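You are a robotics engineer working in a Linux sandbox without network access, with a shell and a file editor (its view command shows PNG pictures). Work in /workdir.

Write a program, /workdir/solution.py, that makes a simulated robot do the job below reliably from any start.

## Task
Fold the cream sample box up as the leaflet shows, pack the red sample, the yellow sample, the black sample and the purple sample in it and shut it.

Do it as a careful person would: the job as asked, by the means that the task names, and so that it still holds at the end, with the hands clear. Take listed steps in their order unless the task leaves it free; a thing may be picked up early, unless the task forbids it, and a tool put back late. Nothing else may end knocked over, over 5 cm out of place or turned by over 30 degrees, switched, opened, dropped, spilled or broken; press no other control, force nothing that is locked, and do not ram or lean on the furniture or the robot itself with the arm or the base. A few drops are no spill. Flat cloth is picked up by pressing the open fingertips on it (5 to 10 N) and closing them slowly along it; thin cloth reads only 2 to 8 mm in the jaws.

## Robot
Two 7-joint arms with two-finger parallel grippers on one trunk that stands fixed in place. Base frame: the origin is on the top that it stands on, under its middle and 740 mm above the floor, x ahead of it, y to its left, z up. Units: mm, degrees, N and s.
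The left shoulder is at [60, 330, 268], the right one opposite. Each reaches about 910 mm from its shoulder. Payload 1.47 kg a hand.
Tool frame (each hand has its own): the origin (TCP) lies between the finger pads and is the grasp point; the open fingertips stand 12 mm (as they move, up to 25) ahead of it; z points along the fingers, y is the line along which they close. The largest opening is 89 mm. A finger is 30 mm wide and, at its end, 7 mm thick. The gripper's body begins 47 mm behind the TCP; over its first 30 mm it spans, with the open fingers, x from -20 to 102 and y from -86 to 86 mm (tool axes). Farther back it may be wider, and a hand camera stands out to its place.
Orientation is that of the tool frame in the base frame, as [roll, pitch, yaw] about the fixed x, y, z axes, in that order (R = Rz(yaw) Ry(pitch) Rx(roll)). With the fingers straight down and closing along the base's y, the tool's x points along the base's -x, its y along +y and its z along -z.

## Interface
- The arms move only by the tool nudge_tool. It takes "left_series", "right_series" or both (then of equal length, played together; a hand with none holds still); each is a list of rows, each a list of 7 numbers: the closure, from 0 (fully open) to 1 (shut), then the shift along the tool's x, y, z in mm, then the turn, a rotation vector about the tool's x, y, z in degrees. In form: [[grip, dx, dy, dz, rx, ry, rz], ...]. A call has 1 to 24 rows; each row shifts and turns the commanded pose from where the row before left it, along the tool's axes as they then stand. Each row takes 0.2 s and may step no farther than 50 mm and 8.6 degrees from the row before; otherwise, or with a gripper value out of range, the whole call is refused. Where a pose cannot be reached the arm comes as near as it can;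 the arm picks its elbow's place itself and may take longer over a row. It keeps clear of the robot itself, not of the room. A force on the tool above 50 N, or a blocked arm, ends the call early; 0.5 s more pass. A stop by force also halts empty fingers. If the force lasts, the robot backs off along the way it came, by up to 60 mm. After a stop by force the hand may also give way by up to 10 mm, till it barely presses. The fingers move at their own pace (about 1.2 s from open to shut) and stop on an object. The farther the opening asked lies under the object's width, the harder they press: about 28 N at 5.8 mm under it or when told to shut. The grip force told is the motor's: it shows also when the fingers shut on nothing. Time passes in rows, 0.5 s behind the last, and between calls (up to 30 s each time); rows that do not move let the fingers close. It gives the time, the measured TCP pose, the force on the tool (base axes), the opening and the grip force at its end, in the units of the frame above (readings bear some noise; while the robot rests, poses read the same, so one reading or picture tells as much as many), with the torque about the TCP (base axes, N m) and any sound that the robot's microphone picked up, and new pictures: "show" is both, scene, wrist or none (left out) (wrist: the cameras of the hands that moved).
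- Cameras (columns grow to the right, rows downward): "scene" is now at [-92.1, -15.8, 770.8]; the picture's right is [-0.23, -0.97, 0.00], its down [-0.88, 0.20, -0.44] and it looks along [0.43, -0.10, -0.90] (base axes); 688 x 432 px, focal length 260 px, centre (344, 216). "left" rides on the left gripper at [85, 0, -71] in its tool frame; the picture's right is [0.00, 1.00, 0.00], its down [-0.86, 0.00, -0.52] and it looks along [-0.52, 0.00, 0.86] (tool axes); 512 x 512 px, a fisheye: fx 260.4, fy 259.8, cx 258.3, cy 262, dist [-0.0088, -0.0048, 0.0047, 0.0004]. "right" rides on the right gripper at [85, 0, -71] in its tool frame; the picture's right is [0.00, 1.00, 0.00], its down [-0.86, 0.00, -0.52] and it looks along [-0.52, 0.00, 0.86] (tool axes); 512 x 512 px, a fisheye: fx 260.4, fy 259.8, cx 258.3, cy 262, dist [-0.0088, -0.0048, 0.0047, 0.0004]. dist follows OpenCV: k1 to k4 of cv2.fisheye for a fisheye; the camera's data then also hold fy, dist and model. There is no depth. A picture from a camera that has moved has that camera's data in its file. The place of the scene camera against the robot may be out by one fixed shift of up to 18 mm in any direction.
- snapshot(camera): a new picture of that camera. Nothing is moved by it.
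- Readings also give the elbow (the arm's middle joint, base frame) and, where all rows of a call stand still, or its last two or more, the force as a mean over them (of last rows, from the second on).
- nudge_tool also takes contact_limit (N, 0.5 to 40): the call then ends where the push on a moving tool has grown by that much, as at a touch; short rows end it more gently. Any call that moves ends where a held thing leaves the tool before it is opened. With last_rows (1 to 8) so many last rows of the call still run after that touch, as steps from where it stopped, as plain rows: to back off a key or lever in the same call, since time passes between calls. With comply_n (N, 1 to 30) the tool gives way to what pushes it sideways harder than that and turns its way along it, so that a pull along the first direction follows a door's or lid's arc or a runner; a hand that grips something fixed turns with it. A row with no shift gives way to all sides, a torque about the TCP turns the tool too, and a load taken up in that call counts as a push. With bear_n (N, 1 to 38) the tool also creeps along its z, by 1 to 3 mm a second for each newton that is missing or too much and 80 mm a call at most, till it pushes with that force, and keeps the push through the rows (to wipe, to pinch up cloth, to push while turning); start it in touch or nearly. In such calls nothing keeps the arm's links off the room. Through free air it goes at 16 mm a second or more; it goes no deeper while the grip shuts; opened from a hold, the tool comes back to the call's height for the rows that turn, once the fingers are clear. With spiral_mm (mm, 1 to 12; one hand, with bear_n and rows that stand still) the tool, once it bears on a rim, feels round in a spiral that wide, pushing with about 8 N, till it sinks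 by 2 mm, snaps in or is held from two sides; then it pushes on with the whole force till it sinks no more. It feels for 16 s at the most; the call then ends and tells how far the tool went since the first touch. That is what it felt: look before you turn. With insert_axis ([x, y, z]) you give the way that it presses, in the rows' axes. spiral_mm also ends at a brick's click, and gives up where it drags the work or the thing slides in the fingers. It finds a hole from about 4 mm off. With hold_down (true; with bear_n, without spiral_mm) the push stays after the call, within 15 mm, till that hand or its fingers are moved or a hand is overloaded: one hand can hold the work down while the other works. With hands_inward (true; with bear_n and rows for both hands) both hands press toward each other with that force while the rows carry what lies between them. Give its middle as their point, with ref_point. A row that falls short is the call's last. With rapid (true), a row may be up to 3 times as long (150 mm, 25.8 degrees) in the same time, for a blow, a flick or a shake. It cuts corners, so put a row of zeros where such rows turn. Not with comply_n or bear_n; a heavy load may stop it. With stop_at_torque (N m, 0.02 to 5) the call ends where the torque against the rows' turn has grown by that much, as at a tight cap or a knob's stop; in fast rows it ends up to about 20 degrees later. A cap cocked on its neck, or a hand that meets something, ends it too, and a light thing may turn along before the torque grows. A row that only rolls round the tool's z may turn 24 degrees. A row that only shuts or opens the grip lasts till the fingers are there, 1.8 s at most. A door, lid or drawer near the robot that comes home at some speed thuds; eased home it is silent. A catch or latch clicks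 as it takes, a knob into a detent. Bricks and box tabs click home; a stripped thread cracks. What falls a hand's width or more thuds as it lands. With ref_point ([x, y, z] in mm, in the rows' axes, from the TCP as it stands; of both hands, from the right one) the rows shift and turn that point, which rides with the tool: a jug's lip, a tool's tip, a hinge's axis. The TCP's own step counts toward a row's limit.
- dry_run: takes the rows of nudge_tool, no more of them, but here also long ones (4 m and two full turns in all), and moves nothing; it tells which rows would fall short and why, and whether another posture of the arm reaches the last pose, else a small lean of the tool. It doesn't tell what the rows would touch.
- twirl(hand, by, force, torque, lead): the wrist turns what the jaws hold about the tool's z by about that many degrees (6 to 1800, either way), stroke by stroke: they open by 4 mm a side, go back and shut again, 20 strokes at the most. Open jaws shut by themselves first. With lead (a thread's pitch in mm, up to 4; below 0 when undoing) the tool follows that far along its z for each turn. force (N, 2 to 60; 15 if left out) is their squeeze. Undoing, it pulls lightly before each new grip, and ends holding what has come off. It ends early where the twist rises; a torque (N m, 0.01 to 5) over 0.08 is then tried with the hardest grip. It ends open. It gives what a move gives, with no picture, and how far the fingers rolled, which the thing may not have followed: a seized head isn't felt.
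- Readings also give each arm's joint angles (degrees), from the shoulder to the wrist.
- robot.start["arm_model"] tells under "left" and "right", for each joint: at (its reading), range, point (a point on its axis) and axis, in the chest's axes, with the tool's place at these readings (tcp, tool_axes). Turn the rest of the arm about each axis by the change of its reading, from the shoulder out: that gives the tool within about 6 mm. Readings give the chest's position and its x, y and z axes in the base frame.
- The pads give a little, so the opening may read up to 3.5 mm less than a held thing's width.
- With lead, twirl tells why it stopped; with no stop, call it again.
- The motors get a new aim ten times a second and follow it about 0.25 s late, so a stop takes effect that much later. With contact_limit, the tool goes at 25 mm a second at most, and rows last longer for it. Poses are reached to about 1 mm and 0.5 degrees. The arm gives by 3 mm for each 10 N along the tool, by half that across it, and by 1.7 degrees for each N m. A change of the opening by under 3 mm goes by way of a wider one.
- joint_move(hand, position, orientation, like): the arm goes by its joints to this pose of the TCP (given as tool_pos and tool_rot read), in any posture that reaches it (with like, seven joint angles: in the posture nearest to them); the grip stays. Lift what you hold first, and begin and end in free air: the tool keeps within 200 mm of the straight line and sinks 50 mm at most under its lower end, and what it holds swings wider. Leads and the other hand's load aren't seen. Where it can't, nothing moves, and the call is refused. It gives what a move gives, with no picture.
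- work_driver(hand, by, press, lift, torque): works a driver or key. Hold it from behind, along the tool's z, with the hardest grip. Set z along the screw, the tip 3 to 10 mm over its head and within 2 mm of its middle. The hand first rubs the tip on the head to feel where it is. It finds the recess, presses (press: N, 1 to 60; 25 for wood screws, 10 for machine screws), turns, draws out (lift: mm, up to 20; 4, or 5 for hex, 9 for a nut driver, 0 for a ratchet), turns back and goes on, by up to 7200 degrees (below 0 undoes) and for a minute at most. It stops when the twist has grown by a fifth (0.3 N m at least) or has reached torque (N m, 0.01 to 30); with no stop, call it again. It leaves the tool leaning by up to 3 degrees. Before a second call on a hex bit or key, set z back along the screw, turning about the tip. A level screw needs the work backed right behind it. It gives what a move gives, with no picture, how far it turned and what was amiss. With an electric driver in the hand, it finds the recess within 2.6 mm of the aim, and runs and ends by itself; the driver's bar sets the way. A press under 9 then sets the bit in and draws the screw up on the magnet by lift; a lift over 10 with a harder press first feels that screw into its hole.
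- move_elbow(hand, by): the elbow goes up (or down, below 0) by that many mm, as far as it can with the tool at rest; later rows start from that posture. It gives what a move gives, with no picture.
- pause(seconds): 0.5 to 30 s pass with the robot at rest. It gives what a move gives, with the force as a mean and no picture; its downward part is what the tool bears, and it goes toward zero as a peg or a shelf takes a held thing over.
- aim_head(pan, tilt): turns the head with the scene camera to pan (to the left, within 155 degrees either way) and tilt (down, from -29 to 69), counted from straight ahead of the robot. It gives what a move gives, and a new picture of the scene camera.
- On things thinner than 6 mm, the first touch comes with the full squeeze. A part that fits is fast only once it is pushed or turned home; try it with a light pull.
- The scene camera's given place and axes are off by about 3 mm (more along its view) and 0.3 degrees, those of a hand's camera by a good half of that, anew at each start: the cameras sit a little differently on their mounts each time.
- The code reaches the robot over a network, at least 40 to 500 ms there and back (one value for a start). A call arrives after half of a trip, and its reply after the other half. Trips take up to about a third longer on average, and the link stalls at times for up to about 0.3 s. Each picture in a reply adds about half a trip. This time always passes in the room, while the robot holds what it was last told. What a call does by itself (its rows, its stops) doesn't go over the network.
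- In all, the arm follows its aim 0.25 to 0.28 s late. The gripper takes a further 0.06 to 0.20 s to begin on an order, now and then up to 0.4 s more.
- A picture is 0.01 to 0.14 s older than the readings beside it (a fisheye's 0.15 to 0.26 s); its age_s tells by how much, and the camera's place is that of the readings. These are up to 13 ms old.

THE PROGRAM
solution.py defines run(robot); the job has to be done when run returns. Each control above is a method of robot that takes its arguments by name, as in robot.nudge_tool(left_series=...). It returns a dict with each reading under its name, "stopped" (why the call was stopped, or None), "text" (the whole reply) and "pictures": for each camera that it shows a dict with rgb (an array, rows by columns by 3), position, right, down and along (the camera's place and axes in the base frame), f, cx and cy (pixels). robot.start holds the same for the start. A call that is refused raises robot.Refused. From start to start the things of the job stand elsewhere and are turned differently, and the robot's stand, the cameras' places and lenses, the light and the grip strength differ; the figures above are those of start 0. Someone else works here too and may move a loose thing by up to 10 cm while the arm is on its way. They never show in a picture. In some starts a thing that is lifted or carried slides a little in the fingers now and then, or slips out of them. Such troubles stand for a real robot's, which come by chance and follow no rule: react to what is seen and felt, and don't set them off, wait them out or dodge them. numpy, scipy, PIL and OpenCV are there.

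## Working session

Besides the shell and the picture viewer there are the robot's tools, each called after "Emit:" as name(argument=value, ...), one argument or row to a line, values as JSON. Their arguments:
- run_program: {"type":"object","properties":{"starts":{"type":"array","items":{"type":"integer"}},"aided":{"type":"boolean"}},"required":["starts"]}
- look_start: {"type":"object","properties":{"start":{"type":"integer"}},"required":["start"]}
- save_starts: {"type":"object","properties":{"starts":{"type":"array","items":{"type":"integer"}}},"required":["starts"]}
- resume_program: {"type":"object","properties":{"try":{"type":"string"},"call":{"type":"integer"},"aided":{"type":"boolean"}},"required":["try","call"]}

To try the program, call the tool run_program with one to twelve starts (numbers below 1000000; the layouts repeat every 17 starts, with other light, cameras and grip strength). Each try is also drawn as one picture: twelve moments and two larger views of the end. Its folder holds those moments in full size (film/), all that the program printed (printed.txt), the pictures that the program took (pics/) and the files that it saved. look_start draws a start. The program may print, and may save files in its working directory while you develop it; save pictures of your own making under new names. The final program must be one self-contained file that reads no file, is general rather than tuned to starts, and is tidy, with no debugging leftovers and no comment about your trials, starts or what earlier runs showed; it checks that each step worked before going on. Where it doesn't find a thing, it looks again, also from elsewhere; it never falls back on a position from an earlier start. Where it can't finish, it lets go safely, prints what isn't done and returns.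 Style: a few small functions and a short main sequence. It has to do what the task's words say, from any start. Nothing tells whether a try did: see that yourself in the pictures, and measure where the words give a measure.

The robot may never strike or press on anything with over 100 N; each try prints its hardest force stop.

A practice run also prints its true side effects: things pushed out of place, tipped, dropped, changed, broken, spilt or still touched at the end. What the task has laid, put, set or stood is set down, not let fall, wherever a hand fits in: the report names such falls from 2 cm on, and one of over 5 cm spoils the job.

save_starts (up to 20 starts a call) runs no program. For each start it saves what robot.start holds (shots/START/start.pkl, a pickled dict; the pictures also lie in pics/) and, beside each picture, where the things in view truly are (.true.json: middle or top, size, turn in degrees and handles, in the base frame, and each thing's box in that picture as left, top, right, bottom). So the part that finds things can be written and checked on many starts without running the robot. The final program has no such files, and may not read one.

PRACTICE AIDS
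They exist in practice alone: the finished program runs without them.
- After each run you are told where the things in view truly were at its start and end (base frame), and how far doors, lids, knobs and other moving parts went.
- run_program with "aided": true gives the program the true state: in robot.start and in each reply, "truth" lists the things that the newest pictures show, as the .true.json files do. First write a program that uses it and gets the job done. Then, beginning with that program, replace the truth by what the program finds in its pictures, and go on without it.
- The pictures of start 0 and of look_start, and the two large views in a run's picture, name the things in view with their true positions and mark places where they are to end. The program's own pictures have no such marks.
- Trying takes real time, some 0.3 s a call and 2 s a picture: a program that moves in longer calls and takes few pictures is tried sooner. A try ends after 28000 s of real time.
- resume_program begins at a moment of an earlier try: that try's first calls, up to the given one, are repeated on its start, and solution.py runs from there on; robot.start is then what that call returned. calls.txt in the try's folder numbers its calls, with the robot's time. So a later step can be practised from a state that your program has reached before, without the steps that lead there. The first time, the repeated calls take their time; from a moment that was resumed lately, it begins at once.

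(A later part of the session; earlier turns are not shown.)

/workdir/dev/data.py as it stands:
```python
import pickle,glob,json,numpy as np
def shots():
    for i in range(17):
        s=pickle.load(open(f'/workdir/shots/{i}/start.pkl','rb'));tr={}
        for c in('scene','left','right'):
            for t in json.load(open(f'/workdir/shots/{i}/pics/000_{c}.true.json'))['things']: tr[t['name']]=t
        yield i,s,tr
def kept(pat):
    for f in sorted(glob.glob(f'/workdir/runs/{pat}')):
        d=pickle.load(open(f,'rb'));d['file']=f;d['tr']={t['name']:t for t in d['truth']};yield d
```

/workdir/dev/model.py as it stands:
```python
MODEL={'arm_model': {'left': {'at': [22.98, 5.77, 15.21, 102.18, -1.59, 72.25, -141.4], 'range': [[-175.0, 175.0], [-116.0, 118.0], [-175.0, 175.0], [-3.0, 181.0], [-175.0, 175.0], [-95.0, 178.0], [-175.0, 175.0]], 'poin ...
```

View /tmp/a.png

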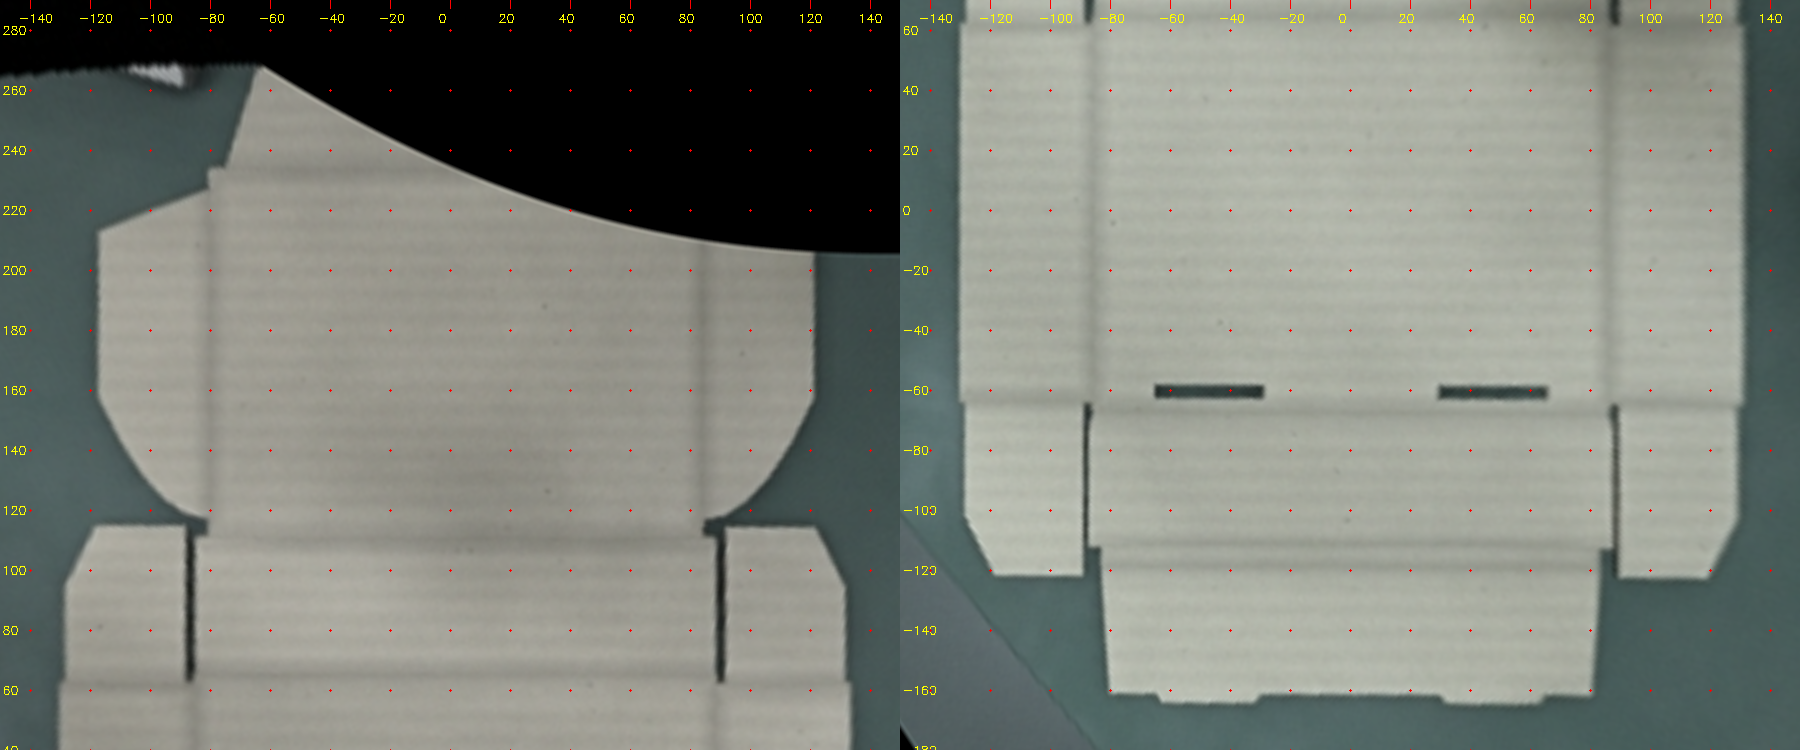

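```bash
mkdir -p /workdir/src; cd /workdir/src; cat > a_geometry.py <<'E'
"""Folds the cream sample box, packs the four samples in it and shuts it.

Lengths are mm and angles degrees. The box frame lies under the middle of the base panel,
with x to the right, y toward the lid and z up.
"""
import itertools

import cv2
import numpy as np
from scipy.spatial.transform import Rotation

X, Y, Z = np.eye(3)
HANDS = ('left', 'right')


# ---------------------------------------------------------------- geometry

def unit(v):
    return np.asarray(v, float) / np.linalg.norm(v)


def cs(angle):
    return np.array([np.cos(np.radians(angle)), np.sin(np.radians(angle))])


def wrap(angle):
    return (angle + 180) % 360 - 180


def pose(rotation, position):
    m = np.eye(4)
    m[:3, :3], m[:3, 3] = rotation, position
    return m


def turn(axis, angle):
    return cv2.Rodrigues(np.radians(angle) * np.asarray(axis, float))[0]


def placed(place):
    """The frame of a place (x, y, yaw) on the table."""
    return pose(turn(Z, place[2]), [place[0], place[1], 0])


def carry(m, points):
    return np.asarray(points) @ m[:3, :3].T + m[:3, 3]


def shifted(m, by):
    return pose(m[:3, :3], m[:3, 3] + by)


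def axes(along, across):
    z = unit(along)
    x = unit(across - z * np.dot(across, z))
    return np.column_stack([x, np.cross(z, x), z])


def project(cam, points):
    x, y, z = ((points - cam['position']) @ np.array([cam['right'], cam['down'], cam['along']]).T).T
    if cam.get('model') == 'fisheye':
        r = np.hypot(x, y) + 1e-9
        a = np.minimum(np.arctan2(r, z), 1.5)
        scale = a * np.polyval([*cam['dist'][::-1], 1], a * a) / r
    else:
        scale = 1 / np.maximum(z, 1e-3)
    return np.column_stack([cam['cx'] + cam['f'] * x * scale, cam['cy'] + cam.get('fy', cam['f']) * y * scale])


def shadow(eye, points, height=0.0):
    """Where the rays from the eye through the points meet a level plane."""
    rays = points - eye
    return (eye + rays * ((height - eye[2]) / np.minimum(rays[..., 2:], -1e-3)))[..., :2]


# ---------------------------------------------------------------- the blank

def both_halves(half):
    return half + [(-x, y) for x, y in half[::-1]]


def blank():
    """name: (parent, point on the hinge, direction away from the hinge, outline), lying flat."""
    panels = {
        'base': (None, (0, 0), Y, both_halves([(86.5, -66.5), (86.5, 66.5)])),
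        'front wall': ('base', (0, -66.5), -Y, both_halves([(87, -111.5), (87, -66.5)])),
        'wall top': ('front wall', (0, -111.5), -Y, both_halves([(83, -118.3), (83, -111.5)])),
        'inner wall': ('wall top', (0, -118.3), -Y, both_halves([(80.3, -162), (83, -118.3)])),
        'back wall': ('base', (0, 66.5), Y, both_halves([(87, 66.5), (87, 111.6)])),
        'lid': ('back wall', (0, 111.6), Y, both_halves([(82, 111.6), (82, 234.1)])),
        'flap': ('lid', (0, 234.1), Y, both_halves([(77, 234.1), (66, 271.6)])),
    }
    for s in (1, -1):
        for name, parent, hinge, out, outline in (
                ('side', 'base', (86.5, 0), s * X, [(86.5, -64), (131.3, -64), (131.3, 64), (86.5, 64)]),
                ('front ear', ('side', s), (110, -63.2), -Y,
                 [(89, -122.2), (119.5, -122.2), (129.7, -102), (129.7, -63.2), (89, -63.2)]),
                ('back ear', ('side', s), (110, 63.2), Y,
                 [(89, 63.2), (129.7, 63.2), (129.7, 97), (119.5, 117.2), (89, 117.2)]),
                ('wing', 'lid', (82, 180), s * X,
                 [(82, 119.5), (94, 124), (106, 137), (119.5, 160), (119.5, 215.5), (82, 230)])):
            panels[name, s] = (parent, (s * hinge[0], hinge[1]), out, [(s * x, y) for x, y in outline][::s])
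    return {name: (parent, np.array([*hinge, 1.5]), out, np.array([(x, y, 1.5) for x, y in outline]))
            for name, (parent, hinge, out, outline) in panels.items()}


PANELS = blank()


def panel_frames(place, folds):
    frames = {None: placed(place)}
    for name, (parent, hinge, out, _) in PANELS.items():
        r = turn((out[1], -out[0], 0), folds.get(name, 0))
        frames[name] = frames[parent] @ pose(r, hinge - r @ hinge)
    return frames


def outlines(place, folds):
    frames = panel_frames(place, folds)
    return [carry(frames[name], panel[3]) for name, panel in PANELS.items()]


def rim_marks(outline):
    """Evenly spread points on an outline, with the direction of the edge at each."""
    marks = []
    for a, b in zip(outline, np.roll(outline, -1, 0)):
        n = int(np.linalg.norm(b - a) / 6)
        marks += [(a + (b - a) * k / n, unit(b - a)) for k in range(1, n)]
    return np.array(marks).transpose(1, 0, 2)


RIMS = {name: rim_marks(panel[3]) for name, panel in PANELS.items()}
E
cat > b_vision.py <<'E'


# ---------------------------------------------------------------- seeing

CARD_TINT = np.array([0.215, -0.05])    # log(R/G), log(B/G) of the card less those of the table
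CELL, MAP_CORNER, MAP_SHAPE = 3.0, np.array([-250.0, -750.0]), (500, 350)
MAP_POINTS = np.array([(*(MAP_CORNER + CELL * np.array(c[::-1])), 0) for c in np.ndindex(*MAP_SHAPE)])


def sample(image, pixels):
    pixels = pixels.astype(np.float32)
    return cv2.remap(image, pixels[..., 0], pixels[..., 1], cv2.INTER_LINEAR)


def table_tint(tint, usable):
    """The table's tint in a picture: the common green that has the card's tint beside it."""
    counts, edges, _ = np.histogram2d(*tint[usable].T, bins=np.arange(-0.6, 0.4, 0.01))
    counts = cv2.GaussianBlur(counts, (0, 0), 1)
    beside = np.roll(counts, tuple(-np.round(CARD_TINT / 0.01).astype(int)), (0, 1))
    return edges[list(np.unravel_index(np.argmax(counts * (beside + 1)), counts.shape))] + 0.005


class View:
    """One picture, sorted into card, table and the rest."""

    def __init__(self, cam, table=None):
        self.cam, self.eye = cam, np.asarray(cam['position'], float)
        rgb = cam['rgb'].astype(np.float32)
        logs = np.log(cv2.GaussianBlur(rgb, (0, 0), 0.9) + 1)
        self.grey, light = cv2.GaussianBlur(rgb[..., :2].mean(2), (0, 0), 0.6), logs[..., 1]
        tint, usable = logs[..., [0, 2]] - logs[..., [1]], (light > 2.6) & (rgb.max(2) < 253)
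        self.table_tint = table_tint(tint, usable) if table is None else table
        self.tint = tint - self.table_tint.astype(np.float32)
        table = usable & (np.linalg.norm(self.tint, axis=2) < 0.06)
        self.light = light - (np.median(light[table]) if table.any() else 4.4)
        card = usable & (np.linalg.norm(self.tint - CARD_TINT, axis=2) < 0.06) & (self.light > -0.7)
        self.card, self.table = card.astype(np.float32), table.astype(np.float32)
        self.map_pixels = project(cam, MAP_POINTS).reshape(*MAP_SHAPE, 2)
        self.evidence = sample(self.card - self.table, self.map_pixels)

    def stencil(self, shapes, corner, size):
        """The shapes as this picture would show them on the table: 1 within, -1 close around."""
        within = np.zeros((size, size), np.uint8)
        for shape in shapes:
            cells = (shadow(self.eye, shape) - corner) / CELL
            cv2.fillConvexPoly(within, np.round(16 * np.clip(cells, -999, 999)).astype(np.int32), 1, shift=4)
        return 2 * within.astype(np.float32) - cv2.dilate(within, np.ones((13, 13), np.uint8))

    def matches(self, place, folds, reach):
        """How well the box fits when shifted from the place by each number of cells within reach."""
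        half, pad = 120, 120 + reach
        col, row = np.round((place[:2] - MAP_CORNER) / CELL).astype(int)
        stencil = self.stencil(outlines(place, folds), MAP_CORNER + CELL * np.array([col - half, row - half]), 2 * half + 1)
        window = cv2.getRectSubPix(self.evidence, (2 * pad + 1,) * 2, (float(col), float(row)))
        return cv2.matchTemplate(window, stencil, cv2.TM_CCORR)

    def rim(self, frames):
        """Per panel, the rim marks of its near face that have no card behind or before them."""
        shapes = [shadow(self.eye, carry(frames[name], p[3])).astype(np.float32) for name, p in PANELS.items()]
        found = {}
        for name, (points, tangents) in RIMS.items():
            m = frames[name]
            facing = unit(self.eye - carry(m, points.mean(0))) @ m[:3, 2]
            if abs(facing) < 0.2:
                continue
            points = points + 1.5 * np.sign(facing) * Z
            beyond = shadow(self.eye, carry(m, points + np.cross(tangents, Z) * 5 / abs(facing)))
            free = np.ones(len(points), bool)
            for shape in shapes:
                to, edge = beyond[:, None] - shape, np.roll(shape, -1, 0) - shape
                side = edge[:, 0] * to[..., 1] - edge[:, 1] * to[..., 0]
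                free &= (side.min(1) < 0) & (side.max(1) > 0)
            found[name] = points[free], tangents[free]
        return found

    def edges(self, pixels, normals, reach):
        """How far along each normal the card ends, or nan where no such edge shows."""
        steps = np.arange(-reach - 6, reach + 6.1, 0.5)
        lines = pixels[:, None] + normals[:, None] * steps[:, None]
        grey, card, light = (sample(image, lines) for image in (self.grey, self.card, self.light))
        at = lambda a, k: a[:, 12 + k:len(steps) - 12 + k]
        drop = (at(grey, -2) - at(grey, 2)) / (at(grey, -6) + 5)
        gate = (at(card, -6) > 0.5) & (at(card, 10) < 0.5) & (at(light, 10) > -0.75) & (drop > 0.1)
        best = np.argmax(drop * gate * np.exp(-(at(steps[None], 0) / (1.5 * reach)) ** 2), 1)
        rows, k = np.arange(len(best)), np.clip(best, 1, drop.shape[1] - 2)
        a, b, c = drop[rows, k - 1], drop[rows, k], drop[rows, k + 1]
        fine = np.clip((a - c) / np.minimum(2 * (a - 2 * b + c), -1e-6), -1, 1)
        return np.where(gate[rows, best], steps[12 + k] + 0.5 * fine, np.nan)


def search_box(views, place, folds, reach, turns):
    """The best rough place of the box within reach (mm) and the given turns."""
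    cells, best = int(reach / CELL), (-np.inf, None)
    for by in turns:
        trial = place + by * Z
        scores = sum(view.matches(trial, folds, cells) for view in views)
        row, col = np.unravel_index(np.argmax(scores), scores.shape)
        best = max(best, (scores.max(), tuple(trial + CELL * np.array([col - cells, row - cells, 0]))))
    return np.array(best[1])


def search_fold(views, place, folds, name, angles):
    """The angle of one crease that best fits the pictures; of near equals, the expected one."""
    def score(angle):
        fit = sum(view.matches(place, {**folds, name: angle}, 0)[0, 0] for view in views)
        return fit - 0.3 * abs(angle - folds.get(name, 0))
    return max(angles, key=score)


def fit_box(views, place, folds, loose, reaches=(10, 6, 3, 2, 2)):
    """Refines the place, and the creases named in loose (name: doubt), on the card's edges.

    Gives the place, the folds and the number of edge marks that agree."""
    names = list(loose)
    guess = np.array([*place, *(folds.get(name, 0) for name in names)], float)
    doubt = np.array([30, 30, 10, *loose.values()], float)
    state, agreeing = guess.copy(), 0

    def frames_at(s):
        return panel_frames(s[:3], {**folds, **dict(zip(names, s[3:]))})

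    for reach in reaches:
        frames = [frames_at(state + step) for step in np.vstack([0 * state, 0.1 * np.eye(len(state))])]
        slopes, misses = [], []
        for view in views:
            rim = view.rim(frames[0])

            def pixels(f, ahead=0, out=0):
                return project(view.cam, np.vstack([carry(f[name], p + ahead * t + out * np.cross(t, Z))
                                                    for name, (p, t) in rim.items()]))
            here = pixels(frames[0])
            normals = (pixels(frames[0], ahead=1) - here)[:, ::-1] * [1, -1]
            normals *= np.sign(((pixels(frames[0], out=1) - here) * normals).sum(1))[:, None]
            normals /= np.linalg.norm(normals, axis=1)[:, None] + 1e-9
            misses.append(view.edges(here, normals, reach))
            slopes.append(np.column_stack([10 * ((pixels(f) - here) * normals).sum(1) for f in frames[1:]]))
        misses, slopes = np.concatenate(misses), np.vstack(slopes)
        misses, slopes = misses[np.isfinite(misses)], slopes[np.isfinite(misses)]
        step = 0 * state
        for _ in range(5):
            weights = 0.1 / (1 + ((misses - slopes @ step) / max(1.2, reach / 3)) ** 2)
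            step = np.linalg.solve((slopes.T * weights) @ slopes + np.diag(doubt ** -2),
                                   (slopes.T * weights) @ misses + (guess - state) / doubt ** 2)
        state, agreeing = state + step, int((abs(misses - slopes @ step) < 1.5).sum())
    return state[:3], {**folds, **dict(zip(names, state[3:]))}, agreeing
E
cat > /tmp/v1.py <<'E'
import sys,time;sys.path.insert(0,'/workdir/dev')
from data import *
exec(open('/workdir/src/a_geometry.py').read()+open('/workdir/src/b_vision.py').read())
def true(tr):
    b=tr['cream sample box'];return np.array([*b['centre'][:2],b['yaw']])
for i,s,tr in shots():
    t=time.time();V={c:View(s['pictures'][c]) for c in('scene','left','right')};t1=time.time()
    p=search_box([V['scene']],np.array([250.,0,0]),{},300,range(0,360,6));t2=time.time()
    p,_,n=fit_box([V['scene']],p,{},{});e=p-true(tr);e[2]=wrap(e[2]);o=[]
    for c in HANDS:
        q,_,m=fit_box([V[c]],true(tr)+[4,-4,1],{},{});o+=[(q-true(tr)).round(1),m]
    print(i,V['scene'].table_tint.round(2),e.round(1),n,*o,round(t1-t,2),round(t2-t1,2),round(time.time()-t2,2))
for d in kept('071*/k0[2345]*'):
    if 'cream sample box' not in d['tr']: continue
    v=View(d['pic']);q,_,m=fit_box([v],true(d['tr'])+[4,-4,1],{},{});print(d['file'][18:],v.table_tint.round(2),(q-true(d['tr'])).round(1),m)
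E
python3 /tmp/v1.py
```

```text
0 [-0.1  -0.09] [3.9 4.2 0.4] 101 [ 4. -4.  1.] 0 [ 1.1 -3.6 -0. ] 85 0.23 0.39 0.17
1 [-0.17 -0.05] [ 13.4 -14.8  -0. ] 134 [-2.1 -1.3 -0.3] 85 [-0.7 -1.6 -0.6] 80 0.26 0.32 0.16
2 [-0.24  0.05] [-1.3  4.5  0.2] 140 [-2.5  1.4  0.4] 70 [ 0.2 -2.6  0.2] 59 0.15 0.3 0.17
3 [-0.21  0.01] [ 5.4  3.7 -0.1] 157 [-0.1 -3.2 -0.2] 139 [-1.6  0.   0. ] 139 0.13 0.3 0.16
4 [-0.22 -0.01] [15.8  8.2 -0.4] 159 [ 1.2 -5.7 -0.5] 117 [ 3.7 -2.1 -0.1] 109 0.12 0.28 0.15
5 [-0.22  0.01] [ 3.5 15.6  0.1] 149 [-1.  -1.7 -0. ] 84 [ 4. -4.  1.] 0 0.18 0.31 0.16
6 [-0.22 -0.  ] [-3.7 -6.6  0.2] 181 [-0.1 -0.4  0.6] 39 [-0.2 -0.9  0.1] 75 0.12 0.29 0.15
7 [-0.2  -0.03] [11.9  3.3 -0.4] 139 [-1.8 -0.6 -0.2] 98 [ 2.   4.8 -0.6] 31 0.22 0.29 0.16
8 [-0.17 -0.04] [ 0.1 -1.2 -0.3] 141 [2.2 1.  0.3] 27 [-1.2 -2.2 -0.4] 103 0.12 0.3 0.16
9 [-0.23  0.04] [ 4.7 -2.4 -0.2] 161 [-1.2 -0.5 -0.3] 58 [-1.3 -1.9 -0.5] 101 0.14 0.3 0.16
10 [-0.17 -0.02] [ 2.1  1.2 -0.4] 138 [ 0.5 -0.8 -0.1] 80 [-0.9  0.7 -0.3] 136 0.13 0.3 0.16
11 [-0.23 -0.01] [-7.   6.9  0.5] 155 [-3.  -1.3  0.1] 38 [ 1.  -2.   0.4] 92 0.18 0.32 0.16
12 [-0.19 -0.02] [-4.9  8.7  0.1] 168 [ 0.5 -2.3  0.2] 71 [ 1.1 -0.8  0.5] 92 0.14 0.31 0.21
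13 [-0.23 -0.03] [19.5 -0.7 -0.3] 156 [-1.3 -1.9 -0.3] 55 [-0.7  1.8 -0.7] 82 0.17 0.29 0.16
14 [-0.17 -0.01] [18.7  9.7 -0.2] 144 [-2.1 -0.1 -1.2] 13 [ 1.  -1.1 -0.1] 79 0.22 0.29 0.2
15 [-0.19 -0.02] [-1.4  9.5 -0.4] 170 [-0.8 -1.7 -0.1] 65 [-0.5 -2.6 -0.3] 105 0.23 0.46 0.17
16 [-0.2   0.01] [-0.4  6.5  0.1] 159 [2.4 3.4 0.4] 49 [ 0.1  0.5 -0.1] 84 0.25 0.31 0.17
start11/k02_left.pkl [-0.2  -0.06] [-1.1  5.1  0.1] 127
start11/k03_right.pkl [-0.2   0.01] [1.  2.3 0.1] 117
start11/k04_left.pkl [-0.2  -0.06] [3.7 2.3 0.1] 135
start11/k05_left.pkl [-0.2  -0.06] [ 0.1  2.  -0.3] 75
start13/k02_left.pkl [-0.18 -0.03] [-1.2  1.4 -0.4] 147
start13/k03_right.pkl [-0.24 -0.01] [ 2.2  0.8 -0.6] 145
start13/k04_right.pkl [-0.24 -0.01] [ 2.2  0.5 -0.8] 156
start13/k05_right.pkl [-0.24 -0.01] [ 1.7  1.9 -0.7] 84
start2/k02_left.pkl [-0.25  0.05] [2.6 2.6 0.2] 145
start2/k03_right.pkl [-0.24  0.04] [ 2.2 -2.5  0.3] 112
start2/k04_right.pkl [-0.24  0.04] [-1.   2.3 -0.1] 149
start2/k05_right.pkl [-0.24  0.04] [-2.3  2.5 -0.1] 102
start4/k02_left.pkl [-0.26  0.04] [-3.1 -0.3 -0.4] 141
start4/k03_right.pkl [-0.2  -0.01] [ 1.2  2.7 -0.2] 157
start4/k04_left.pkl [-0.26  0.04] [ 0.3  2.4 -0.4] 158
start4/k05_left.pkl [-0.26  0.04] [-0.4  2.4 -0.3] 127
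start5/k02_left.pkl [-0.2  -0.01] [-1.7 -0.3  0.1] 172
start5/k03_right.pkl [-0.21 -0.01] [-3.7  2.7 -0. ] 123
start5/k04_right.pkl [-0.2  -0.01] [-2.1 -1.9 -0.1] 150
start5/k05_right.pkl [-0.21 -0.01] [-3.2 -2.1 -0. ] 104
start8/k02_left.pkl [-0.24 -0.02] [-0.   3.3 -0.3] 118
start8/k03_right.pkl [-0.21 -0.03] [ 3.9 -1.2 -0.2] 150
start8/k04_left.pkl [-0.24 -0.01] [ 0.3  1.2 -0.1] 140
start8/k05_left.pkl [-0.24 -0.01] [-1.4 -0.2 -0.4] 105
```

```bash
cd /workdir; ls; ls src dev runs | head -150
```

```text
dev
pics
runs
shots
solution.py
src
start0
dev:
data.py
exp.py
lib0.py
lib1.py
lib2.py
mk
model.py
ops.py
t1.py
t_backwall.py
t_close.py
t_prep.py
util.py

runs:
002_start7
003_start7
004_start10
005_start10
006_start10
007_start4
008_start4
009_start4
010_start13
011_start4
012_start4
013_start4
014_start4
015_start7
016_start7
017_start7
018_start7
019_start7
020_start7
021_start7
022_start7
023_start7
024_start7
025_start7
026_start7
027_start7
028_start7
029_start7
030_start7
031_start7
032_start7
033_start7
034_start7
035_start7
036_start7
037_start7
038_start7
039_start7
040_start7
041_start7
042_start7
043_start7
044_start7
045_start7
046_start7
047_start7
048_start7
049_start7
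050_start7
051_start7
052_start7
053_start7
054_start7
055_start7
056_start7
057_start7
058_start7
059_start7
060_start7
061_start7
062_start7
063_start7
064_start7
065_start7
066_start7
067_start7
068_start7
069_start7
070_start7
071_start11
071_start13
071_start2
071_start4
071_start5
071_start8
072_start13
073_start7
074_start7
075_start7

src:
a_geometry.py
b_vision.py
```

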